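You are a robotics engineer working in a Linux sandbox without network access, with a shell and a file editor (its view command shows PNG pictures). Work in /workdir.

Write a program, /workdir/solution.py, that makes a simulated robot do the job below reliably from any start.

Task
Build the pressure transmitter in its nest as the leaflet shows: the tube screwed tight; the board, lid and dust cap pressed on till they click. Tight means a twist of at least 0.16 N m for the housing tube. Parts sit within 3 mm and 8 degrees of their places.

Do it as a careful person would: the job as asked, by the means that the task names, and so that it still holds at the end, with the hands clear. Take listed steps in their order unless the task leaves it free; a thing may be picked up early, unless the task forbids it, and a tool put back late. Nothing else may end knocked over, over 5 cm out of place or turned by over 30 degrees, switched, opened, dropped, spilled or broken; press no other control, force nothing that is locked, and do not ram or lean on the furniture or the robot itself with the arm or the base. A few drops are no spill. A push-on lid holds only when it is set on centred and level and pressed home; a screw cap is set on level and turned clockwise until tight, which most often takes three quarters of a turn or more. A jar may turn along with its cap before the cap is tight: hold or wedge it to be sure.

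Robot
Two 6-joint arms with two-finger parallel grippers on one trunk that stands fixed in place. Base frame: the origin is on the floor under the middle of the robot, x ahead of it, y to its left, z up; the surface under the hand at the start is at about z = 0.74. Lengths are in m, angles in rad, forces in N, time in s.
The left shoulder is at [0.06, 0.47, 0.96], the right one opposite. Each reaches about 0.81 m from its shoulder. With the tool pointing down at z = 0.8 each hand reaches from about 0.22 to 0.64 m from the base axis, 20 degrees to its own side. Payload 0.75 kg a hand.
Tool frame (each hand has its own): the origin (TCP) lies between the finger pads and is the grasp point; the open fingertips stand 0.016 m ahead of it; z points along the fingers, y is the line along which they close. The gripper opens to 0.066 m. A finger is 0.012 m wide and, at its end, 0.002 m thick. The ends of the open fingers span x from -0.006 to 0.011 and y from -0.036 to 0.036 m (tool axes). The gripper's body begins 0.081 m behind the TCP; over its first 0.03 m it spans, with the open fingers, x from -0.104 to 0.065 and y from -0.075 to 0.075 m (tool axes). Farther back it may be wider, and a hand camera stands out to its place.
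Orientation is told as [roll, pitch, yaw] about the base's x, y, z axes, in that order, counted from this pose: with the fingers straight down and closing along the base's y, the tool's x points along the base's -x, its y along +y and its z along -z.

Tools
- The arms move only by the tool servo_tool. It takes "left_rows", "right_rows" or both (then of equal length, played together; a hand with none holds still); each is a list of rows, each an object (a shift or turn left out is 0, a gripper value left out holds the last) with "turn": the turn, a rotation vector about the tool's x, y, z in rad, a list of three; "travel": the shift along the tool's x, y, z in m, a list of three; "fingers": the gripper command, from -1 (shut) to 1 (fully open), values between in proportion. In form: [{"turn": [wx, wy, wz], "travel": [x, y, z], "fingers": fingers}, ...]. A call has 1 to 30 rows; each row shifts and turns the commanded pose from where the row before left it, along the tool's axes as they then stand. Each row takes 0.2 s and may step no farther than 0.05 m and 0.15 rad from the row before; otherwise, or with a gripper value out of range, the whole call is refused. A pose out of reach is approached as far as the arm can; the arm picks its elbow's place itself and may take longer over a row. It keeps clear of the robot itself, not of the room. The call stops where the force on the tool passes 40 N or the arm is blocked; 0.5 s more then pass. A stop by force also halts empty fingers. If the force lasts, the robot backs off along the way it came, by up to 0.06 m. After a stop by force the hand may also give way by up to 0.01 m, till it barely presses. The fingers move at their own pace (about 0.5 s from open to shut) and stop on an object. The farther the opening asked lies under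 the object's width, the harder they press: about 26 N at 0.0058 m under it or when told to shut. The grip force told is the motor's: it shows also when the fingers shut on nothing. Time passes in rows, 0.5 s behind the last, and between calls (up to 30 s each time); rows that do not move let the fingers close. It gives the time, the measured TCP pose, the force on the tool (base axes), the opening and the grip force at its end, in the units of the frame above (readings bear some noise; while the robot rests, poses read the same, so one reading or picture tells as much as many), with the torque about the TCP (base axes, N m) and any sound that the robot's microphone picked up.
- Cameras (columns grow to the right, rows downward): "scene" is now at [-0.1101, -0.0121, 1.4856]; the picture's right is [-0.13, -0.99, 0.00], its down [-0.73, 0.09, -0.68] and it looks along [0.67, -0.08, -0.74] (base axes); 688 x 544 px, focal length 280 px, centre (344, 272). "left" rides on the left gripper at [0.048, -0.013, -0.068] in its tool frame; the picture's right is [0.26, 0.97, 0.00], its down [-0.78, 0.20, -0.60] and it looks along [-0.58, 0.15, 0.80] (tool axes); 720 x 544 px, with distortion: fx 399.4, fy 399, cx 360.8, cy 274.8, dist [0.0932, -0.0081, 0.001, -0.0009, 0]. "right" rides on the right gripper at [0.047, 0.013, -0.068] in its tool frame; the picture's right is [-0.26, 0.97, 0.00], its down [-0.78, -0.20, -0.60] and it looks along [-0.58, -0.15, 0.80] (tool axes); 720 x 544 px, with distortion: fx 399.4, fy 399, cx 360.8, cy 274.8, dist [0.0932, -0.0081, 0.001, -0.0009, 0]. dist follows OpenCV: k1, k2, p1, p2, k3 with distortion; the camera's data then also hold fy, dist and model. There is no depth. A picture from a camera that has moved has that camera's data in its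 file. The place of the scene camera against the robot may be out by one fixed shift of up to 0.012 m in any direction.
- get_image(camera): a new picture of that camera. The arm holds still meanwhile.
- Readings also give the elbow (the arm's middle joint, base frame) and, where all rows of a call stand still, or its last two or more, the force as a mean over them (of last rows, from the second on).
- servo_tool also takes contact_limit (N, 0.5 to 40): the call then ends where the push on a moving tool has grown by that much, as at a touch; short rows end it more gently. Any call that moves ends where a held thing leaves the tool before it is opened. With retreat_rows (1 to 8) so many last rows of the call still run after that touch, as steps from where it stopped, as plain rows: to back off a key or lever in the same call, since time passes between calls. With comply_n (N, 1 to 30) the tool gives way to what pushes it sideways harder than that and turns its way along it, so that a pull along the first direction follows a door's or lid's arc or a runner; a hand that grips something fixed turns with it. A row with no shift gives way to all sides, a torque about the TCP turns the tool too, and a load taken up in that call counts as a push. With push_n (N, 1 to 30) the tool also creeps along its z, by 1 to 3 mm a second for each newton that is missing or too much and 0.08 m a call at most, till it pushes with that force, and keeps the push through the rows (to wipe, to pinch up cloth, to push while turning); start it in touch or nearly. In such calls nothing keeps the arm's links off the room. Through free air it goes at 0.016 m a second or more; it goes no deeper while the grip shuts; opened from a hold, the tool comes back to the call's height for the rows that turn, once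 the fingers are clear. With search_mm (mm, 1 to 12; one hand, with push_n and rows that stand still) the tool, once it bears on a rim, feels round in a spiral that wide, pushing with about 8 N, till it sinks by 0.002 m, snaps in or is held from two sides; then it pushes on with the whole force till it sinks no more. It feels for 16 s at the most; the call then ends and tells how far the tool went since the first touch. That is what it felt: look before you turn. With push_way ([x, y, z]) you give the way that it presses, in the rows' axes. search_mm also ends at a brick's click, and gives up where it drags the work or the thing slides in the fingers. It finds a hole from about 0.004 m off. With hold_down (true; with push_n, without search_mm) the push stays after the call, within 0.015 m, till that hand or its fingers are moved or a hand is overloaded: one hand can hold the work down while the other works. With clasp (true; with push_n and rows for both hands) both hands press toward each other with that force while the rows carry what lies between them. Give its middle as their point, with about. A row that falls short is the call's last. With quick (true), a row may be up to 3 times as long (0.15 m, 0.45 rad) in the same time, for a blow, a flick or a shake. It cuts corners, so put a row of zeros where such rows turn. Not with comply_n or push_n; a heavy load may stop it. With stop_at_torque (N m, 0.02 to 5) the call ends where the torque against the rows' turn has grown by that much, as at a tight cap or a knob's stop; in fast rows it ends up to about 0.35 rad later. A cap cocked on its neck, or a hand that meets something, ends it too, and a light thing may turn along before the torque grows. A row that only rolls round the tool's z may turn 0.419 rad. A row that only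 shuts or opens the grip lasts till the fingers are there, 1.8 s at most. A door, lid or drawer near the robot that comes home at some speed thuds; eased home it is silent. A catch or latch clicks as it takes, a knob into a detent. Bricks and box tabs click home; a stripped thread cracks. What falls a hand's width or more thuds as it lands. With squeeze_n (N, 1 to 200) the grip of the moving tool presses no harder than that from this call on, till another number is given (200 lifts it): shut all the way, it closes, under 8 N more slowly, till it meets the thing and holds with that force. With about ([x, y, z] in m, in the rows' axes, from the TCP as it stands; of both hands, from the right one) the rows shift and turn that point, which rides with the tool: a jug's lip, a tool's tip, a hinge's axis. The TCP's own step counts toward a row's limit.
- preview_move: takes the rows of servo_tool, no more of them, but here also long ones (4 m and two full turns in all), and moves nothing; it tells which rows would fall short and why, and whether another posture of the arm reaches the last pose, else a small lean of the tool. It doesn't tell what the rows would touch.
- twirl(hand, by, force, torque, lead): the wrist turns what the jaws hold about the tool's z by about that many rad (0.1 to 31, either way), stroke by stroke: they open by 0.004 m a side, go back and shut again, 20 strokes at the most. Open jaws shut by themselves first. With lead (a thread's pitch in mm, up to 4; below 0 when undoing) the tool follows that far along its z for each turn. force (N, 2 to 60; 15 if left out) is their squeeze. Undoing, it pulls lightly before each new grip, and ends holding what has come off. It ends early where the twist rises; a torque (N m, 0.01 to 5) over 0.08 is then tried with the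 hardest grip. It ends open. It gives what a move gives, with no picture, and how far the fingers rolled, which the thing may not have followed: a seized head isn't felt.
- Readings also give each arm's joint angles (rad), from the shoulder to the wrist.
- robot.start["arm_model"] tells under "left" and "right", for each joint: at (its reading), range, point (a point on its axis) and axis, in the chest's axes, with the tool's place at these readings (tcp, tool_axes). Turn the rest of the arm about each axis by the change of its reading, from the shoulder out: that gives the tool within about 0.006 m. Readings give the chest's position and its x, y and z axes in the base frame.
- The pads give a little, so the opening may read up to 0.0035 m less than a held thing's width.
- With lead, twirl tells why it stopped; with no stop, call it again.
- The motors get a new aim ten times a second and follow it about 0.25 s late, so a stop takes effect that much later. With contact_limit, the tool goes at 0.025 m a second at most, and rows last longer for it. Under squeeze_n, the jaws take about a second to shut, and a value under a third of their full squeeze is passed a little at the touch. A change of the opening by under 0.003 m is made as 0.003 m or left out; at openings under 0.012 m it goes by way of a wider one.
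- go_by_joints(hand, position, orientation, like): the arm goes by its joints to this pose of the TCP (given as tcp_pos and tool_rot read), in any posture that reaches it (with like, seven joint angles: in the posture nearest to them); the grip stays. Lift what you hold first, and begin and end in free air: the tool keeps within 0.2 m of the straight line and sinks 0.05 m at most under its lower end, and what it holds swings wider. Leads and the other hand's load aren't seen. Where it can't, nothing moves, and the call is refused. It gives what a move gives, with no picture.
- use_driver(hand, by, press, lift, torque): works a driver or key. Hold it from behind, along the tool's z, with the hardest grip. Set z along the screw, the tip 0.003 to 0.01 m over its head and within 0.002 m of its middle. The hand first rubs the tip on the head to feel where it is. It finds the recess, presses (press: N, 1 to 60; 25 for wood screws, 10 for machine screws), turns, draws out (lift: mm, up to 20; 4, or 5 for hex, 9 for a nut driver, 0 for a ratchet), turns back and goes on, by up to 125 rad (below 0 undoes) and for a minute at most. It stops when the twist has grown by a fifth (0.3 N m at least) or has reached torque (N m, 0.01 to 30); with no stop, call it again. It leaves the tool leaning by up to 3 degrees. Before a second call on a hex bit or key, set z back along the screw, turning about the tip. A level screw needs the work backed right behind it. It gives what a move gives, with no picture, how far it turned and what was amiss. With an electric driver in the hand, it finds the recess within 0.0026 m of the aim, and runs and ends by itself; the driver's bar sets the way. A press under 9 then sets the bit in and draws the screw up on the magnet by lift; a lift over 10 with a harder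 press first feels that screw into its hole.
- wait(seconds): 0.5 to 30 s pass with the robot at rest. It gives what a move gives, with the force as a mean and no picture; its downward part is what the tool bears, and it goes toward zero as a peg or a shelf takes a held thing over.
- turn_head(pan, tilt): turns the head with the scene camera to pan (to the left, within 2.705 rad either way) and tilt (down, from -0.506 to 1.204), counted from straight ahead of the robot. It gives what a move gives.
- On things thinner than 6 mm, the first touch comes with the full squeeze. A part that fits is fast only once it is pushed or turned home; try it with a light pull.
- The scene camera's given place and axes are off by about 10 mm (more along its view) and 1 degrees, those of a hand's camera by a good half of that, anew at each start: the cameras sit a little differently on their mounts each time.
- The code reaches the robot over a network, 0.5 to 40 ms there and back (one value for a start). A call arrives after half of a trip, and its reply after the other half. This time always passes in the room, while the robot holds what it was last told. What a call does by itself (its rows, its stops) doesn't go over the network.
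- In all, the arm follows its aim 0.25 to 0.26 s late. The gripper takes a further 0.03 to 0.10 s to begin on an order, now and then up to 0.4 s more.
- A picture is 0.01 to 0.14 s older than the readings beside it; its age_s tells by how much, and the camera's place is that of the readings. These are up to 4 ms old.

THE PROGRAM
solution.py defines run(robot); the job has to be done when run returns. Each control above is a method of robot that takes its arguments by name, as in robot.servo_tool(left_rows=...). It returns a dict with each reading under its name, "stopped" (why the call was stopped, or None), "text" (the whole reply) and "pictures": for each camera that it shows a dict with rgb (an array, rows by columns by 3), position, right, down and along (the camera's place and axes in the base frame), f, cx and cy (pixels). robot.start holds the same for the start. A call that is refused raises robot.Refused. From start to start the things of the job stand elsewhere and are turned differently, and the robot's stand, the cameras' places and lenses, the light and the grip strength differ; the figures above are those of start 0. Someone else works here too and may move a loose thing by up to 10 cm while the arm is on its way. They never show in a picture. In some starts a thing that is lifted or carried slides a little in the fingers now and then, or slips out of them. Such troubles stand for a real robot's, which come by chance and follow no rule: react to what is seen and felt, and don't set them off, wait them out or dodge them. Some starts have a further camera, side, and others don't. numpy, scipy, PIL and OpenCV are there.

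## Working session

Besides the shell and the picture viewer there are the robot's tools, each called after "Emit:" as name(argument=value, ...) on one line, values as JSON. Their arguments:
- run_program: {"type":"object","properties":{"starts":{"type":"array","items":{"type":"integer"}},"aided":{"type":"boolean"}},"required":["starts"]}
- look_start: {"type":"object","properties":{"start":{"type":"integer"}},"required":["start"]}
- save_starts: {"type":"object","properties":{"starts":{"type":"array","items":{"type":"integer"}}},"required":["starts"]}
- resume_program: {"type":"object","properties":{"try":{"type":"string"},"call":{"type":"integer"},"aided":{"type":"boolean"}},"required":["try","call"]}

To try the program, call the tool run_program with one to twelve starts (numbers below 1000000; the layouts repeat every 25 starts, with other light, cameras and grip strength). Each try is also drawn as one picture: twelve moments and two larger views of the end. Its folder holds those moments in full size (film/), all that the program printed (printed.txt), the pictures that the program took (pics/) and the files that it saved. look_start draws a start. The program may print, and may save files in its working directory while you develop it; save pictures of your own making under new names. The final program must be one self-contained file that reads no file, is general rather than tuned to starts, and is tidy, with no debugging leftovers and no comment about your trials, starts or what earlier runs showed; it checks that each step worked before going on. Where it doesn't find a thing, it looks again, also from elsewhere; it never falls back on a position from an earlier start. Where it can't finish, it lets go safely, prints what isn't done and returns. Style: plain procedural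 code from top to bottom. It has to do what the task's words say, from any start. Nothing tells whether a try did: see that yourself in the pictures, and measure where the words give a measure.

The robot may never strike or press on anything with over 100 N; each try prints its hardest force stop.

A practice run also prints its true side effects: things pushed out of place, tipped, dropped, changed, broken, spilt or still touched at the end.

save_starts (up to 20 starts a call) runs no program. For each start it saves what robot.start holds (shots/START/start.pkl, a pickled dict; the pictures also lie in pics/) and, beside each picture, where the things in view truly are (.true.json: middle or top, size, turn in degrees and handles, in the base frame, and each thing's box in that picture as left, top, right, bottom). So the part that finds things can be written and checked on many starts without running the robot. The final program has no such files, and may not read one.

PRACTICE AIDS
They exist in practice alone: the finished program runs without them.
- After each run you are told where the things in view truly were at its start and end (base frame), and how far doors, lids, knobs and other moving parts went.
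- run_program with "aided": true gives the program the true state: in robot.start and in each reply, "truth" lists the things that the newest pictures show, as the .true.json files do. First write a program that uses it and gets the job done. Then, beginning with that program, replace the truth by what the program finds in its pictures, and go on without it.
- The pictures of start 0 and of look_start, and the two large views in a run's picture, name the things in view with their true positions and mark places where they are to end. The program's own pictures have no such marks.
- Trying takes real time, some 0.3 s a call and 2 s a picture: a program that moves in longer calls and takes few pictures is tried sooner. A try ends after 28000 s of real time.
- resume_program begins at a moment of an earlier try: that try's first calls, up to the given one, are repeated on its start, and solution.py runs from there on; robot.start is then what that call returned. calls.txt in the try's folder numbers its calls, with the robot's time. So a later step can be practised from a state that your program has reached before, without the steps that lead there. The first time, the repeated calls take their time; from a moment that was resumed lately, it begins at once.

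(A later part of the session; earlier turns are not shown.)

```bash
cd /workdir && cat src/40_vision.py src/45_colour.py
```

```text
# ---------------------------------------------------------------- fitting shapes to pictures

def project(view, points):
    """The pixels of points that are given in the camera's frame."""
    depth = np.maximum(points[..., 2], MM)
    x, y = np.clip(points[..., 0] / depth, -2, 2), np.clip(points[..., 1] / depth, -2, 2)
    k1, k2, p1, p2, _ = view.dist
    r = x * x + y * y
    scale = 1 + k1 * r + k2 * r * r
    return np.stack([x * scale + 2 * p1 * x * y + p2 * (r + 2 * x * x),
                     y * scale + p1 * (r + 2 * y * y) + 2 * p2 * x * y], -1) * view.focal + view.centre


def pixels_of(view, points):
    return project(view, apply(inverse(view.pose), points))


def in_picture(view, pixels):
    return ((pixels > 5) & (pixels < np.array(view.rgb.shape[1::-1]) - 6)).all(1)


def on_plane(view, pixels, height):
    """Where the rays through these pixels meet a level plane."""
    flat = ((np.array(pixels, float) - view.centre) / view.focal).reshape(-1, 1, 2)
    flat = cv2.undistortPoints(flat, np.eye(3), view.dist)[:, 0]
    rays = np.c_[flat, np.ones(len(flat))] @ view.pose[:3, :3].T
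    return view.pose[:3, 3] + rays * ((height - view.pose[2, 3]) / np.minimum(rays[:, 2:], -0.02))


def view_of(picture):
    left, _, right = np.linalg.svd(np.c_[picture["right"], picture["down"], picture["along"]])
    image = cv2.GaussianBlur(picture["rgb"].astype(np.float32), (0, 0), 0.7)
    soft = cv2.GaussianBlur(image, (0, 0), 1.0)
    return SimpleNamespace(rgb=picture["rgb"], image=image, pose=frame(left @ right, picture["position"]),
                           slopes=(cv2.Sobel(soft, -1, 1, 0) / 8, cv2.Sobel(soft, -1, 0, 1) / 8),
                           focal=np.array([picture["f"], picture.get("fy", picture["f"])]),
                           centre=np.array([picture["cx"], picture["cy"]]),
                           dist=np.array(picture.get("dist", np.zeros(5)), float), fingers=[])


def camera_pose(hand, joints, errors=None):
    errors = state.errors[hand] if errors is None else errors
    return chain(hand, true_joints(hand, joints, errors))[0] @ state.mount[hand] @ nudge(errors[12:])


def look(hand):
    """A picture of a hand's camera, with its calibrated pose and the fingers that may be in its way."""
    view = view_of(state.robot.get_image(camera=hand)["pictures"][hand])
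    view.hand, view.width = hand, opening(hand)
    view.joints = solve_joints(hand, view.pose @ inverse(state.mount[hand]))
    view.tool = chain(hand, true_joints(hand, view.joints))[0]
    view.pose = camera_pose(hand, view.joints)
    view.fingers = finger_poses(view.tool, view.width) + finger_poses(tool_pose(OTHER[hand]), opening(OTHER[hand]))
    return view


def hidden(name, pose, eye, points, margin=0.0):
    """Which points a shape hides from an eye."""
    solid, back = SHAPES[name], inverse(pose)
    eye, rays = apply(back, eye), apply(back, points) - apply(back, eye)
    length = np.linalg.norm(rays, axis=1)
    covered = np.zeros(len(points), bool)
    near = np.linalg.norm(np.cross(rays, solid.middle - eye), axis=1) < (solid.radius + margin) * length
    for planes in solid.planes if near.any() else ():
        rate = rays[near] @ planes[:, :3].T
        crossing = -(planes[:, :3] @ eye + planes[:, 3] - margin + 2e-5) / np.where(np.abs(rate) < 1e-12, 1e-12, rate)
        enter, leave = np.where(rate < 0, crossing, -9).max(1), np.where(rate >= 0, crossing, 9).min(1)
        covered[near] |= (enter < leave) & (leave > 0) & (enter < 1 - 0.2 * MM / length[near])
    return covered


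def outline(view, name, pose, others=(), gap=3.0):
    """Points along the edges of a shape that a camera can see, and the edges' directions."""
    solid, eye = SHAPES[name], view.pose[:3, 3]
    facing = solid.faces[..., :3] @ apply(inverse(pose), eye) + solid.faces[..., 3] > 0
    ends = apply(pose, solid.ends[(facing[:, 0] != facing[:, 1]) | (solid.sharp & facing.any(1))])
    seen = apply(inverse(view.pose), ends)
    length = np.linalg.norm(np.diff(project(view, seen), axis=1)[:, 0], axis=1) * (seen[..., 2].min(1) > 0.015)
    total = np.cumsum(length)
    along = np.arange(gap / 2, length.sum() - 1e-6, gap)
    edge = np.searchsorted(total, along)
    ways = ends[edge, 1] - ends[edge, 0]
    points = ends[edge, 1] - ways * ((total[edge] - along) / length[edge])[:, None]
    keep = in_picture(view, pixels_of(view, points))
    screens = [(name, pose, 0)] + [(n, p, 0) for n, p in others] + [("finger", p, 0.5 * MM) for p in view.fingers]
    for screen, place, margin in screens:
        keep[keep] = ~hidden(screen, place, eye, points[keep], margin)
    return points[keep], ways[keep] / np.linalg.norm(ways[keep], axis=1)[:, None]


def edge_pixels(view, points, ways):
    """The pixels of edge points and the directions across the edges."""
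    pixels = pixels_of(view, points)
    along = pixels_of(view, points + 0.1 * MM * ways) - pixels
    along /= np.linalg.norm(along, axis=1)[:, None] + 1e-12
    return pixels, np.c_[-along[:, 1], along[:, 0]]


def snap(view, pixels, across, reach):
    """How far from each pixel the best edge of the picture lies, and how clear it is (0 to 1)."""
    steps = np.arange(-reach - 1, reach + 1.01, 0.5)
    colours = 0
    for aside in (-1.3, 0, 1.3):
        grid = (pixels + aside * across[:, ::-1] * [1, -1])[:, None] + across[:, None] * steps[:, None]
        colours = colours + cv2.remap(view.image, grid.astype(np.float32), None, cv2.INTER_CUBIC,
                                      borderMode=cv2.BORDER_REPLICATE) / 3
    slope = np.linalg.norm(colours[:, 2:] - colours[:, :-2], axis=2)
    before, here, after = slope[:, :-2], slope[:, 1:-1], slope[:, 2:]
    merit = np.sqrt(here) * np.exp(-0.8 * (steps[2:-2] / reach) ** 2) * ((here >= before) & (here > after))
    best = np.arange(len(pixels)), merit.argmax(1)
    a, b, c = before[best], here[best], after[best]
    clear = np.clip((b - 3) / 6, 0, 1) * (merit[best] > 0)
    return np.where(clear > 0, steps[2:-2][best[1]] + 0.25 * (a - c) / np.minimum(a - 2 * b + c, -1e-6), 0), clear


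def edge_strength(gx, gy, across):
    """How well the picture's slopes tell of an edge that runs the expected way (0 to 1)."""
    right = np.linalg.norm(gx * across[..., :1] + gy * across[..., 1:], axis=-1)
    wrong = np.linalg.norm(gx * across[..., 1:] - gy * across[..., :1], axis=-1)
    return np.maximum(right - 1.5 * wrong, 0) / (right + 4)


def best_shift(view, pixels, across, reach, step=2):
    """The shift in the picture that lays these edges best on its own, and how well (0 to 1)."""
    if len(pixels) < 10:
        return np.zeros(2), 0.0
    steps = np.arange(-(reach // step), reach // step + 1) * step
    shifts = np.stack(np.meshgrid(steps, steps), -1).reshape(-1, 1, 2)
    at = np.clip(np.rint(pixels).astype(int) + shifts, 0, np.array(view.rgb.shape[1::-1]) - 1)
    scores = edge_strength(*(slope[at[..., 1], at[..., 0]] for slope in view.slopes), across).mean(1)
    return shifts[scores.argmax(), 0], scores.max()


def aligned(view, name, pose, turns=(-6, -3, 0, 3, 6), reach=12, others=()):
    """Turns and shifts a resting thing till its edges lie best on those of the picture. Returns (score, pose)."""
    middle, found = apply(pose, SHAPES[name].middle), []
    for angle in turns:
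        turned = about(middle, spin(angle * DEG)) @ pose
        pixel_shift, score = best_shift(view, *edge_pixels(view, *outline(view, name, turned, others, 5)), reach)
        found.append((score, shift(*(on_plane(view, [pixels_of(view, middle) + pixel_shift], middle[2])[0] - middle))
                      @ turned))
    return max(found, key=lambda pair: pair[0])


def unknown(name, pose, spread, axes=None):
    """A pose to be fitted. The spread (3 mm, 3 degrees) tells how far it may be off along and about the axes."""
    if axes is None:
        axes = frame(place=apply(pose, SHAPES[name].middle))
    return SimpleNamespace(name=name, start=pose, pose=pose, axes=axes, change=np.zeros(6),
                           spread=np.array(spread, float) * np.repeat([MM, DEG], 3))


def displace(body, change):
    body.change, body.pose = change, body.axes @ nudge(change) @ inverse(body.axes) @ body.start


def edge_rates(view, points, across, axes):
    """How fast edge points cross their edges in the picture as they move along and about the axes."""
    here = pixels_of(view, points)
    rate = np.stack([((pixels_of(view, points + 1e-6 * e) - here) * across).sum(1) * 1e6 for e in np.eye(3)], 1)
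    return np.c_[rate @ axes[:3, :3], np.cross(points - axes[:3, 3], rate) @ axes[:3, :3]]


def fit(views, bodies, reaches=(8, 5, 3, 2, 2), screens=(), camera_spread=(0.5, 0.15)):
    """Fits bodies and cameras together to the edges in the pictures.

    Each body gets its pose, the count of its edge points in view, the share of them that was found (support) and
    the covariance of its change. Returns the cameras with theirs.
    """
    cameras = [unknown(None, v.pose, np.repeat(camera_spread, 3), v.pose) for v in views]
    views = [SimpleNamespace(**vars(v)) for v in views]
    every = cameras + bodies
    slots = [slice(6 * i, 6 * i + 6) for i in range(len(every))]
    for reach in reaches:
        prior = np.concatenate([u.spread for u in every]) ** -2
        normal, pull = np.diag(prior), -prior * np.concatenate([u.change for u in every])
        for body in bodies:
            body.count, body.support = 0, 0.0
        for (view, camera, own), (body, slot) in itertools.product(zip(views, cameras, slots),
                                                                   zip(bodies, slots[len(views):])):
            view.pose = camera.pose
            others = [(b.name, b.pose) for b in bodies if b is not body] + list(screens)
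            points, ways = outline(view, body.name, body.pose, others)
            if len(points) == 0:
                continue
            pixels, across = edge_pixels(view, points, ways)
            offset, clear = snap(view, pixels, across, reach)
            rates = np.zeros((len(points), len(prior)))
            rates[:, own] = -edge_rates(view, points, across, camera.axes)
            rates[:, slot] = edge_rates(view, points, across, body.axes)
            weight = clear / (1 + (offset / (0.2 * reach + 0.1)) ** 2) / 2
            normal += rates.T @ (rates * weight[:, None])
            pull += rates.T @ (weight * offset)
            body.count += len(points)
            body.support += np.sum((clear > 0.1) & (np.abs(offset) < 1.0))
        covariance = np.linalg.inv(normal)
        step = covariance @ pull
        for u, slot in zip(every, slots):
            displace(u, u.change + step[slot])
            u.covariance = covariance[slot, slot]
    for body in bodies:
        body.support /= max(body.count, 1)
    return cameras


def likely_changes(views, body, screens, scale, count):
    """Draws many changes of a body's pose, and gives those that lay its edges best on the pictures' own."""
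    steps, rates, profiles = np.arange(-60, 61), [np.zeros((1, 6))], [np.zeros((1, 121))]
    for view in views:
        points, ways = outline(view, body.name, body.pose, screens, 6)
        if len(points):
            pixels, across = edge_pixels(view, points, ways)
            grid = (pixels[:, None] + across[:, None] * steps[:, None]).astype(np.float32)
            profiles.append(edge_strength(*(cv2.remap(s, grid, None, cv2.INTER_LINEAR) for s in view.slopes),
                                          across[:, None]))
            rates.append(edge_rates(view, points, across, body.axes))
    rates, profiles = np.vstack(rates), np.vstack(profiles)
    draws = np.random.default_rng(0).normal(size=(5000, 6)) * scale
    offsets = (draws * body.spread) @ rates.T
    scores = profiles[np.arange(len(rates)), np.clip(np.rint(offsets).astype(int), -60, 60) + 60].mean(1)
    best = []
    for _ in range(count):
        best.append(scores.argmax())
        scores[np.abs(offsets - offsets[best[-1]]).mean(1) < 2.5] = -1
    return body.change + draws[best] * body.spread


def sought(views, body, screens):
    """The body, fitted from the best of several starts within its spread."""
    tries = []
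    for change in likely_changes(views, body, screens, 1.0, 4):
        one = SimpleNamespace(**vars(body))
        displace(one, change)
        displace(one, likely_changes(views, one, screens, 0.25, 1)[0])
        fit(views, [one], (4, 3, 2, 2), screens, (0.2, 0.05))
        tries.append(one)
    return max(tries, key=lambda one: one.support - 0.004 * np.sum((one.change / one.spread) ** 2))

# ---------------------------------------------------------------- spotting things by their colour

COLOUR = {"nest": "blue or steel", "holder": "white or green", "tube": "steel", "port": "steel", "lid": "black",
          "cell": "white", "carrier": "orange", "cap": "red", "gasket": "green", "board": "green"}
# The turn about its axis after which a thing looks the same (0 for a round one), in degrees.
PERIOD = {"nest": 180, "holder": 360, "port": 60, "carrier": 180, "board": 180}
# The leans at which a thing can rest on the bench, in degrees, the likeliest first.
RESTS = {"nest": [0], "holder": [0], "port": [0, 90, 143], "gasket": [0], "cell": [0], "carrier": [0],
         "board": [90], "tube": [90.6], "lid": [0], "cap": [0]}


def colour_masks(view):
    """Where each colour is seen. Colours are judged against the green mat, which takes the light's tint out."""
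    image = view.image + 4
    greenish = (image[..., 1] > 1.15 * image[..., 0]) & (image[..., 1] > 1.05 * image[..., 2]) & (image[..., 1] > 50)
    logs = np.log(image / (np.median(image[greenish], 0) if greenish.any() else 128))
    red, blue, light = logs[..., 0] - logs[..., 1], logs[..., 2] - logs[..., 1], logs.mean(2)
    grey = (red > 0.16) & (red < 0.7) & (blue < 0.4)
    masks = {"mat": (np.abs(red) < 0.16) & (np.abs(blue) < 0.16) & (light > -0.9) & (light < 0.4),
             "steel": grey * np.where(light > -1.1, 1, 0.5), "black": (light < -0.9) & (red < 0.8) & (red > -0.1),
             "white": grey * np.clip((light + 0.3) / 0.5, 0, 1), "blue": (blue > 0.4) & (red < 0.2),
             "orange": (red > 0.7) & (blue < -0.3 * red), "red": (red > 0.8) & (blue >= -0.3 * red),
             "green": (red < 0.1) & (blue < -0.14) & (light < -0.2)}
    return {name: mask.astype(np.float32) for name, mask in masks.items()}


def resting(name, lean, yaw, place):
    """The pose of a thing that lies on the bench with its middle over a place."""
    pose = spin(yaw) @ frame(turn([lean * DEG, 0, 0] if name == "board" else [0, lean * DEG, 0]))
    lowest = apply(pose, SHAPES[name].corners)[:, 2].min()
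    return shift(*(place[:2] - apply(pose, SHAPES[name].middle)[:2]), BENCH - lowest) @ pose


def middle_of(name, pose=None):
    return apply(state.things[name] if pose is None else pose, SHAPES[name].middle)


def leaning(pose):
    return abs(pose[2, 2]) < 0.95


def shadow(view, name, pose, corner, cell, size, height):
    """What a thing covers of a level plane, as the camera sees it."""
    eye, mask = view.pose[:3, 3], np.zeros(size, np.uint8)
    for solid in SHAPES[name].solids:
        rays = apply(pose, solid) - eye
        cells = (eye[:2] + rays[:, :2] * (height - eye[2]) / np.minimum(rays[:, 2:], -5 * MM) - corner) / cell
        cv2.fillConvexPoly(mask, cv2.convexHull(np.rint(cells[:, ::-1] * 8).astype(np.int32)), 1, shift=3)
    return mask


def from_above(view, images, corner, cell, size, height):
    """Lays pictures out on a level plane."""
    grid = np.moveaxis(np.indices(size), 0, -1) * cell + corner
    pixels = pixels_of(view, np.dstack([grid, np.full(size, height)])).astype(np.float32)
    return [cv2.remap(image, pixels, None, cv2.INTER_LINEAR) for image in images]


def spot(view, name, centre, reach, cell, leans, peaks=1):
    """Scores each way that a thing can rest at each place around a centre, by its colour and the mat around it.

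    Returns (score, pose) pairs, the best first.
    """
    if not hasattr(view, "masks"):
        view.masks = colour_masks(view)
    height, rim = BENCH + 0.012, 1.8 * SHAPES[name].radius + 10 * MM
    size, corner = tuple((2 * (np.array(reach) + rim) / cell).astype(int)), centre[:2] - reach - rim
    own = np.max([view.masks[colour] for colour in COLOUR[name].split(" or ")], 0)
    own, mat, seen = from_above(view, [own, view.masks["mat"], getattr(view, "bench", np.ones_like(own))],
                                corner, cell, size, height)
    for other, pose in [item for item in state.things.items() if item[0] != name] + [("finger", p) for p in view.fingers]:
        seen *= 1 - cv2.dilate(shadow(view, other, pose, corner, cell, size, height), disc_of(2 * cell, cell))
    found, side = [], int(2 * rim / cell)
    for lean in leans:
        period = PERIOD.get(name, 0) if lean % 180 == 0 else 360
        for yaw in np.arange(0, period or 1, 15) * DEG:
            pose = resting(name, lean, yaw, centre)
            inside = shadow(view, name, pose, centre[:2] - rim, cell, (side, side), height)
            around = cv2.dilate(inside, disc_of(5 * MM + 2 * cell, cell)) - cv2.dilate(inside, disc_of(cell, cell))
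            within, beside = (lambda image, t=t: cv2.matchTemplate(image, t / np.float32(t.sum()), cv2.TM_CCORR)
                              for t in (inside, around))
            scores = (within(own * seen) / np.maximum(within(seen), 0.7)
                      - 0.5 * beside((own + 1 - mat) * seen) / np.maximum(beside(seen), 0.7))
            for _ in range(peaks):
                peak = np.unravel_index(scores.argmax(), scores.shape)
                found.append((scores[peak], shift(*(np.array(peak) * cell - reach)) @ pose))
                cv2.circle(scores, (int(peak[1]), int(peak[0])), int(0.03 / cell), -9, -1)
    return sorted(found, key=lambda pair: -pair[0])


def survey():
    """A picture of the scene camera. Its bench mask leaves out the robot and what stands around the mat."""
    view = view_of(state.robot.get_image(camera="scene")["pictures"]["scene"])
    view.pose = shift(*state.scene_shift) @ view.pose
    view.masks = colour_masks(view)
    scale = view.focal[0] / 0.95
    other = cv2.medianBlur((view.masks["mat"] == 0).astype(np.uint8), 5)
    labels = cv2.connectedComponents(cv2.morphologyEx(other, cv2.MORPH_OPEN, disc_of(0.04 * scale, 1)))[1]
    large = np.bincount(labels.ravel()) > (0.25 * scale) ** 2
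    view.bench = 1 - cv2.dilate(((labels > 0) & large[labels]).astype(np.float32), disc_of(0.006 * scale, 1))
    return view


def map_furniture(view):
    """All that hides the far part of the mat counts as standing there; from its foot it rises like the leaflet."""
    free = from_above(view, [view.bench], MAP_CORNER, CELL, MAP_SIZE, BENCH)[0] > 0.5
    free[:int(0.55 / CELL)] = True
    depth = cv2.distanceTransform((~free).astype(np.uint8), cv2.DIST_L2, 5) * CELL
    state.furniture = np.where(free, 0, np.minimum(0.08 + 2.7 * depth, 0.28)).astype(np.float32)
    state.furniture[:int(PLATE_FRONT / CELL)] = PLATE_HEIGHT


def spot_in_scene(view, name, leans):
    return spot(view, name, np.array([0.47, 0, 0]), np.array([0.29, 0.62]), 3 * MM, leans, 3)


def aimed(hand, point, distance, slant, swivel, roll):
    """The tool pose from which a hand's camera has a point in its middle, this far beyond the fingers."""
    tool = slanted(bearing(hand, point) + swivel * DEG, slant * DEG) @ spin(roll * DEG)
    tool[:3, 3] = point - tool[:3, :3] @ apply(state.mount[hand], [0, 0, 0.084 + distance])
    return tool


def go_to_see(hand, point, distance, slant, swivel=0, roll=0, floor=0.0, sees=None):
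    """Goes to the safe viewpoint that is nearest to the wished one (and that passes a test, if one is given)."""
    changes = sorted(itertools.product((0, 0.025, 0.05, 0.09, 0.14), (0, -10, 10, -20, 20, 30),
                                       (0, -15, 15, -30, 30, -50, 50)),
                     key=lambda c: c[0] / 0.025 + abs(c[1]) / 9 + abs(c[2]) / 16)
    poses = np.array([aimed(hand, point, distance + d, slant + s, swivel + w, roll) for d, s, w in changes])
    heights = height_map(beside=OTHER[hand], floor=floor)
    if opening(hand) < OPEN - 3 * MM:
        set_fingers(hand, OPEN)
    safe = reachable(hand, poses) & (headroom(heights, poses, moving_points(hand), 15 * MM) > 12 * MM)
    for pose in itertools.islice(filter(sees or (lambda _: True), poses[safe]), 3):
        if travel(hand, pose):
            return True
    return False
```

```bash
cd /workdir && cat src/50_calib.py src/60_find.py src/70_plan.py
```

```text
# ---------------------------------------------------------------- calibration
# The errors of an arm: 6 joint offsets, 6 sags per metre of lever, and 6 for the camera's seat on the gripper.

ERROR_SPREAD = np.array([0.02, 0.03, 0.03, 0.05, 0.05, 0.08, 1e-6, 0.015, 0.015, 0.01, 0.02, 1e-6,
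                         0.005, 0.005, 0.007, 0.012, 0.012, 0.012])
FIXED = [1e-3] * 6


def whitener(covariance, floor):
    """The matrix that turns a miss into standard deviations; the floor (mm, degrees) adds to the covariance."""
    return np.linalg.inv(np.linalg.cholesky(covariance + np.diag(np.repeat([floor[0] * MM, floor[1] * DEG], 3) ** 2)))


def seat_camera(hand, views):
    """Finds the camera's seat on the gripper from the fingertips in its pictures."""
    share = np.linspace(0, 1, 14)[:, None, None]
    edge = (TIP_EDGES[:, 0] + share * (TIP_EDGES[:, 1] - TIP_EDGES[:, 0])).reshape(-1, 3)
    way = np.tile(TIP_EDGES[:, 1] - TIP_EDGES[:, 0], (len(share), 1))
    way /= np.linalg.norm(way, axis=1)[:, None]
    views = [SimpleNamespace(**vars(v)) for v in views]
    for view in views:
        tips = finger_poses(np.eye(4), view.width)
        view.points = np.vstack([apply(tip, edge) for tip in tips])
        view.ways = np.vstack([way @ tip[:3, :3].T for tip in tips])
    view, guesses = views[0], []
    for depth, roll in itertools.product(np.arange(-16, 17, 4) * MM, (-DEG, 0, DEG)):
        view.pose = state.mount[hand] @ nudge([0, 0, depth, 0, 0, roll])
        pixel_shift, score = best_shift(view, *edge_pixels(view, view.points, view.ways), 69, 3)
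        guesses.append((score, np.r_[-pixel_shift / view.focal * (0.088 - depth), depth, 0, 0, roll]))
    change = max(guesses, key=lambda guess: guess[0])[1]
    prior = np.diag(ERROR_SPREAD[12:] ** -2)
    for reach in (10, 8, 6, 4, 3, 2, 2):
        normal, pull, found = prior.copy(), -prior @ change, []
        for view in views:
            view.pose = state.mount[hand] @ nudge(change)
            keep = in_picture(view, pixels_of(view, view.points))
            pixels, across = edge_pixels(view, view.points[keep], view.ways[keep])
            offset, clear = snap(view, pixels, across, reach)
            rates = -edge_rates(view, view.points[keep], across, view.pose)
            weight = clear / (1 + (offset / (0.2 * reach + 0.1)) ** 2)
            normal += rates.T @ (rates * weight[:, None])
            pull += rates.T @ (weight * offset)
            found.append(np.mean((clear > 0.1) & (np.abs(offset) < 1)))
        change = change + np.linalg.solve(normal, pull)
    if np.mean(found) < 0.85:
        return False
    state.seat[hand] = change, whitener(np.linalg.inv(normal), (0.2, 0.05))
    state.errors[hand][12:] = change
    return True


def recalibrate():
    """Solves for the errors of both arms and the nest's pose from all sightings of the nest."""
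    def nest_of(values):
        return shift(*values[36:39]) @ spin(values[39])

    def misses(values):
        errors = dict(zip(HANDS, values[:36].reshape(2, 18)))
        out = [errors[hand] / ERROR_SPREAD for hand in HANDS] + [[(values[38] - BENCH) / MM]]
        out += [white @ (errors[hand][12:] - change) for hand, (change, white) in state.seat.items()]
        for view in state.sightings:
            camera = camera_pose(view.hand, view.joints, errors[view.hand])
            out.append(view.white @ change_of(inverse(nest_of(values) @ view.seen_from) @ camera))
        return np.concatenate(out)

    nest = state.things["nest"]
    start = np.r_[state.errors["left"], state.errors["right"], nest[:3, 3], yaw_of(nest)]
    values = least_squares(misses, start, x_scale=np.r_[ERROR_SPREAD, ERROR_SPREAD, [0.01] * 4], loss="soft_l1",
                           f_scale=3, max_nfev=8).x
    state.errors = dict(zip(HANDS, values[:36].reshape(2, 18)))
    state.things["nest"] = nest_of(values)


def place_camera(view, reaches):
    """Notes in a view from where it saw the nest. Tells whether the nest's edges were found."""
    nest = unknown("nest", state.things["nest"], FIXED)
    camera = fit([view], [nest], reaches, camera_spread=(15, 5))[0]
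    view.seen_from, view.white = inverse(nest.pose) @ camera.pose, whitener(camera.covariance, (0.2, 0.04))
    return nest.support > 0.45 and nest.count > 150


def sight_nest(view):
    """Finds the nest in a picture and adds that to the calibration."""
    nest = state.things["nest"]
    score, seen = spot(view, "nest", nest[:3, 3], np.array([0.07, 0.07]), 2 * MM, [0])[0]
    seen = seen @ spin(np.pi * (abs(wrap(yaw_of(seen) - yaw_of(nest))) > np.pi / 2))
    view.pose, view.fingers = nest @ inverse(aligned(view, "nest", seen)[1]) @ view.pose, []
    if score < 0.4 or not place_camera(view, (12, 12, 10, 8, 8, 5, 4, 3, 2, 2)):
        return False
    del view.masks, view.slopes
    state.sightings.append(view)
    recalibrate()
    return True


def calibrate(hand):
    """Looks at the fingertips, then at the nest from several sides."""
    views = []
    for width in (0.03, OPEN):
        set_fingers(hand, width)
        views.append(look(hand))
    seated = seat_camera(hand, views)
    count = 0
    for wish in ((0.2, 0, 0, 0), (0.13, 25, 0, 0), (0.11, 5, 40, 0), (0.09, -10, 0, 0), (0.11, 5, -40, 0),
                 (0.11, 25, -25, 50), (0.11, 25, 25, -50), (0.16, 10, 20, 0), (0.16, 10, -20, 0)):
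        if count < 7 and go_to_see(hand, apply(state.things["nest"], [0, 0, 0.02]), *wish, floor=CLUTTER):
            view = look(hand)
            seated = seated or seat_camera(hand, [view] + views)
            count += sight_nest(view)
    park(hand)
    if count < 4 or not seated:
        raise Stuck(f"the {hand} arm could not be calibrated on the nest")


def refine_calibration():
    """Reads all pictures of the nest again, starting from where the calibration puts their cameras."""
    for reach in (4, 3, 2, 2):
        for view in state.sightings:
            view.pose = camera_pose(view.hand, view.joints)
            place_camera(view, (reach, reach))
        recalibrate()

# ---------------------------------------------------------------- finding the loose things

LOOSE = ("holder", "tube", "port", "lid", "cell", "carrier", "cap")
ON_HOLDER = {"gasket": shift(10 * MM, 0, 30 * MM), "board": shift(45 * MM, 0, 22.2 * MM)}


def things_but(*names):
    return [(name, pose) for name, pose in state.things.items() if name not in names]


def on_bench(name):
    return apply(state.things[name], SHAPES[name].corners)[:, 2].min() < BENCH + 5 * MM


def at_rest(name, pose, slide, swivel):
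    """The unknown pose of a resting thing. It may slide and swivel, and roll about its axis if it leans."""
    axes = frame(turn([0, 0, np.arctan2(pose[1, 2], pose[0, 2])]), middle_of(name, pose))
    rolls, turns = leaning(pose) and name in PERIOD, leaning(pose) or name in PERIOD
    return unknown(name, pose, (slide, slide, 1, swivel if rolls else 0.6, 0.6, swivel if turns else 0.01), axes)


def recognise(view, name, place, reach=0.045):
    """The fitted body of a thing that rests near a place, or None."""
    spotted = spot(view, name, place, np.array([reach, reach]), (1 + (name == "holder")) * MM, RESTS[name])
    guesses, bodies, others = [], [], things_but(name)
    for score, pose in [pair for pair in spotted if pair[0] > max(0.1, spotted[0][0] - 0.45)]:
        rolls = (-20, 0, 20) if name == "port" and lean_of(pose) > 2 else (0,)
        guesses += [(score, *aligned(view, name, pose @ spin(roll * DEG), (0,), 32, others)) for roll in rolls]
    for score, _, pose in sorted(guesses, key=lambda guess: -guess[1] - 0.1 * guess[0])[:12]:
        turns = (-8, -4, 0, 4, 8) if name in PERIOD or leaning(pose) else (0,)
        body = at_rest(name, aligned(view, name, pose, turns, 12, others)[1], 6, 8)
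        fit([view], [body], (5, 4, 3, 2, 2), others)
        if body.support > 0.45 and body.count > 40 and height_at(state.furniture, middle_of(name, body.pose)) < 0.12:
            bodies.append((body.support + 0.2 * score, body))
    return max(bodies, key=lambda pair: pair[0], default=(0, None))[1]


def in_sight(hand, name, pose):
    """A test of tool poses: whether the camera would see a thing past the others."""
    points = apply(pose, SHAPES[name].corners[::5])

    def sees(tool):
        eye = (tool @ state.mount[hand])[:3, 3]
        return np.any([hidden(other, place, eye, points) for other, place in things_but(name, *ON_HOLDER)], 0).mean() < 0.15
    return sees


def nearer_hand(point):
    return min(HANDS, key=lambda hand: np.linalg.norm(point - SHOULDER[hand]) + 9 * (hand in state.held))


def examine(name, rough, wish=(0.09, 0, 0)):
    """Looks closely at the place where a thing seems to be. If it is there, notes its pose and returns the view."""
    point = middle_of(name, rough)
    hand = nearer_hand(point)
    park(OTHER[hand])
    if not (go_to_see(hand, point, *wish, floor=CLUTTER, sees=in_sight(hand, name, rough))
            or go_to_see(hand, point, *wish, floor=CLUTTER)):
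        return None
    view = look(hand)
    riders = [n for n in ON_HOLDER if name == "holder" and n in state.on_holder]
    for rider in riders:
        state.things.pop(rider, None)
    body = recognise(view, name, point)
    if body:
        state.things[name] = body.pose
    for rider in riders if name in state.things else ():
        state.things[rider] = state.things[name] @ ON_HOLDER[rider]
    return body and view


def candidates(view, name):
    """The places at which the scene camera may be seeing a thing, the likeliest first."""
    found = []
    for score, pose in spot_in_scene(view, name, RESTS[name]):
        if score > 0.2 and all(np.linalg.norm(middle_of(name, pose) - middle_of(name, p)) > 0.04 for p in found):
            found.append(pose)
    return found[:3]


def find(name):
    """Searches the bench for a thing: with the scene camera first, then with the hands' cameras, patch by patch."""
    last = state.things.pop(name, None)
    park(*HANDS)
    places = candidates(survey(), name) + [last] * (last is not None)
    for wish in ((0.09, 0, 0), (0.09, -10, 40), (0.09, 10, -40)):
        for pose in places:
            if view := examine(name, pose, wish):
                return view
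    for x, y in itertools.product((0.55, 0.35), (0.0, 0.2, -0.2, 0.4, -0.4)):
        point = np.array([x, y, BENCH])
        hand = nearer_hand(point)
        park(OTHER[hand])
        if go_to_see(hand, point, 0.2, -10, floor=CLUTTER):
            score, pose = spot(look(hand), name, point, np.array([0.14, 0.14]), 2 * MM, RESTS[name])[0]
            if score > 0.3 and (view := examine(name, pose)):
                return view
    raise Stuck(f"the {name} was not found")


def take_stock():
    view = survey()
    for name in LOOSE:
        for pose in candidates(view, name)[:1]:
            state.things[name] = pose
    for name in sorted(LOOSE, key=lambda n: (n != "holder", -middle_of(n)[1] if n in state.things else 9)):
        if name not in state.things or not examine(name, state.things[name]):
            find(name)


def check_bench():
    """Makes sure by the scene camera that the loose things are still where they were, and follows any that is not."""
    park(*HANDS)
    view = survey()
    for name in [name for name in LOOSE if name not in state.built]:
        lean = min(RESTS[name], key=lambda rest: abs(rest * DEG - lean_of(state.things[name])))
        score = spot(view, name, middle_of(name), np.array([0.018, 0.018]), 3 * MM, [lean])[0][0]
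        if score < 0.3 and on_bench(name) and not examine(name, state.things[name]):
            find(name)

# ---------------------------------------------------------------- choosing grips

def part(base, rise, entry, near, height, width, stop=0.0, squeeze=200, weight=0.0, clicks=False):
    return SimpleNamespace(base=base, rise=rise * MM, entry=entry * MM, near=near * MM, height=height * MM,
                           width=width * MM, stop=stop * MM, squeeze=squeeze, weight=weight, clicks=clicks)


# In the leaflet's order. Each part sits on its base, its foot this much higher (rise), and is clear of the stack when
# lifted by its entry. It is gripped at a height, across a width, and lowered to so far above its seat (stop); the stack
# guides it once it is near that.
PARTS = {
    "port": part("nest", rise=10.5, entry=25, near=5, height=28, width=41, weight=2.5),
    "gasket": part("port", rise=44.1, entry=8, near=2, height=0.5, width=22, stop=2, squeeze=3),
    "cell": part("port", rise=48.8, entry=4, near=2, height=5, width=26),
    "carrier": part("cell", rise=7, entry=7, near=3, height=4.5, width=32),
    "board": part("carrier", rise=11, entry=14, near=4.5, height=25, width=1.6, clicks=True),
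    "tube": part("port", rise=34.2, entry=71, near=2.5, height=46, width=40, stop=4.5, weight=2.0),
    "lid": part("tube", rise=73.1, entry=7, near=4, height=10.5, width=40, clicks=True),
    "cap": part("lid", rise=17, entry=12, near=4.5, height=6, width=17.5, squeeze=15, clicks=True),
}
GAP = 11 * MM


def seat_of(name):
    """Where a part belongs: upright on the axis of its base, and turned like the nest (the board like its carrier)."""
    base = state.things[PARTS[name].base]
    yaw = yaw_of(state.things["nest"])
    if name == "board":
        yaw += wrap(yaw_of(base) - yaw, np.pi)
    return shift(*apply(base, [0, 0, PARTS[name].rise])) @ spin(yaw)


def seats_of(name):
    """The seat with each turn about its axis that the part may have."""
    step = 360 if name == "board" else PERIOD.get(name, 15)
    return np.array([seat_of(name) @ spin(angle * DEG) for angle in range(0, 360, step)])


@functools.cache
def grips_of(name, lying):
    """The tool poses, in the part's frame, in which the fingers can hold it, and what each costs.

    The fingers should reach well round a part that lies.
    """
    grips, costs = [], []
    for azimuth, slant, (depth, cost) in itertools.product(
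            range(0, 360, {"board": 180, "port": 30}.get(name, 15)), range(-180, 180, 6),
            ((0.3, 0), (0.15, 3)) if lying else ((0, 0),)):
        grip = (slanted(azimuth * DEG, slant * DEG, (0, 0, PARTS[name].height)) @ shift(*-PINCH)
                @ shift(z=depth * PARTS[name].width))
        if apply(inverse(grip), SHAPES[name].corners)[:, 2].min() > -0.058:
            grips.append(grip)
            costs.append(cost)
    return np.array(grips), np.array(costs)


def width_of(name, grips):
    """The width between the fingers, which for the port depends on whether they meet its flats or its corners."""
    if name != "port":
        return np.full(grips.shape[:-2], PARTS[name].width)
    return np.ptp(grips[..., :3, 1] @ SHAPES[name].corners.T, axis=-1) - 0.4 * MM


def strain(hand, poses):
    """How awkward tool poses are for an arm; without bounds if it cannot take them."""
    joints = solve_joints(hand, poses) - state.errors[hand][:6]
    spare = np.minimum(joints - LOWEST, HIGHEST - joints)
    slant = np.arccos(np.clip(-poses[..., 2, 2], -1, 1))
    cost = ((slant / 0.5) ** 2 + (joints[..., 3] / 0.9) ** 2 + (joints[..., 5] / 1.5) ** 2
            + (np.maximum(1.2 - joints[..., 2], 0) / 0.35) ** 2 + (np.maximum(0.3 - spare, 0) ** 2).sum(-1) * 20)
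    return np.where((spare > 0.04).all(-1) & (slant < 70 * DEG), cost, np.inf)


def grip_costs(hand, name, poses, grips, lift=0.03):
    """What each grip costs on a part in each pose: the arm's strain, there and higher up, and any lack of room."""
    tools = poses[:, None] @ grips
    cost = np.where((np.abs(tools[..., 2, 1]) < 0.55) & (tools[..., 2, 2] < 0), (tools[..., 2, 1] / 0.2) ** 2, np.inf)
    able = np.isfinite(cost)
    if able.any():
        cost[able] += (strain(hand, tools[able]) + strain(hand, shift(z=lift) @ tools[able])) / 2
    widths = np.broadcast_to(width_of(name, grips).round(3), cost.shape)
    heights = height_map((name, *state.built))
    for width in np.unique(widths[np.isfinite(cost)]):
        able = np.isfinite(cost) & (widths == width)
        fingers = finger_points(width, width + GAP)
        near, far = (headroom(heights, tools[able], fingers, margin) for margin in (2 * MM, 6 * MM))
        body = headroom(height_map((name,)), tools[able], BODY_POINTS, 8 * MM)
        cost[able] += (np.where((near > 0.3 * MM) & (body > 5 * MM), 0, np.inf) + 1.5 * (far < 0)
                       + 0.7 * (width > PARTS[name].width + MM))
    return cost


def plan_move(name, start, goals, lift, onward=0.0):
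    """The cheapest way to take a part from a pose to one of the goals, each of which may have an onward cost."""
    (grips, own_costs), best = grips_of(name, leaning(start)), SimpleNamespace(cost=np.inf)
    for hand in HANDS:
        costs = own_costs + grip_costs(hand, name, start[None], grips)[0]
        able = np.isfinite(costs)
        if able.any():
            costs = costs[able] + 1.3 * grip_costs(hand, name, goals, grips[able], lift) + np.reshape(onward, (-1, 1))
            goal, grip = np.unravel_index(costs.argmin(), costs.shape)
            if costs[goal, grip] < best.cost:
                best = SimpleNamespace(cost=costs[goal, grip], name=name, hand=hand, grip=grips[able][grip],
                                       goal=goals[goal], relay=False)
    return best


def free_places(name):
    """Places on the mat with room around them: one in the middle and one on each side."""
    room = cv2.distanceTransform((height_map((name,)) == 0).astype(np.uint8), cv2.DIST_L2, 5) * CELL
    places = np.array(list(itertools.product(np.arange(0.28, 0.5, 0.01), np.arange(-0.4, 0.4, 0.01), [BENCH])))
    room = height_at(room, places) - SHAPES[name].radius
    return [places[(np.minimum(room, 0.05) - 0.15 * np.linalg.norm(places - (0.38, y, BENCH), axis=1)).argmax()]
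            for y in (0, 0.2, -0.2)]


@contextlib.contextmanager
def foreseen(name):
    """For a while, takes the parts before this one to stand in the nest already."""
    things, built = state.things, state.built
    state.things, state.built = dict(things), list(PARTS)[:list(PARTS).index(name)]
    for earlier in state.built[len(built):]:
        state.things[earlier] = seat_of(earlier)
    yield
    state.things, state.built = things, built


def plan_seating(name, start):
    return plan_move(name, start, seats_of(name), PARTS[name].entry + 0.014)


def plan_relay(name):
    """The best move of a part to a free place on the mat, counting what it will cost to seat it from there."""
    start = state.things[name]
    leans = {0, *(lean for lean in RESTS[name] if abs(lean - 90) < 5 and lean_of(start) > 0.5)}
    rests = np.array([resting(name, lean, yaw * DEG, place) for place in free_places(name) for lean in leans
                      for yaw in range(0, 360, 30)])
    with foreseen(name):
        onward = [min(plan_seating(name, rest).cost, 25 + 12 * lean_of(rest)) for rest in rests]
    move = plan_move(name, start, rests, 0.03, onward)
    move.relay = True
    return move


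def hemmed_in(name):
    """Whether the stack will have grown in the way of nearly every grip on a part when its turn comes."""
    def count():
        grips = grips_of(name, leaning(state.things[name]))[0]
        return sum((grip_costs(hand, name, state.things[name][None], grips) < 20).sum() for hand in HANDS)

    now = count()
    with foreseen(name):
        return count() < min(8, now / 2)


def plan(name):
    """The next move toward seating a part.

    It goes to its seat or, where that is awkward, to a better place on the mat. Later parts that the stack would hem
    in, and any that leave no room for the fingers, are set aside first.
    """
    later = [other for other in list(PARTS)[list(PARTS).index(name) + 1:] if other in LOOSE]
    for other in later:
        if hemmed_in(other) and np.isfinite((move := plan_relay(other)).cost):
            return move
    move = plan_seating(name, state.things[name])
    if move.cost > 12 and name != "board" and (relay := plan_relay(name)).cost + 3 < move.cost:
        move = relay
    for other in sorted(later, key=lambda other: np.linalg.norm(middle_of(other) - middle_of(name))):
        if np.isinf(move.cost) and np.linalg.norm(middle_of(other) - middle_of(name)) < 0.12:
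            move = plan_relay(other)
    if np.isinf(move.cost):
        raise Stuck(f"no grip was found on the {name}")
    return move
```

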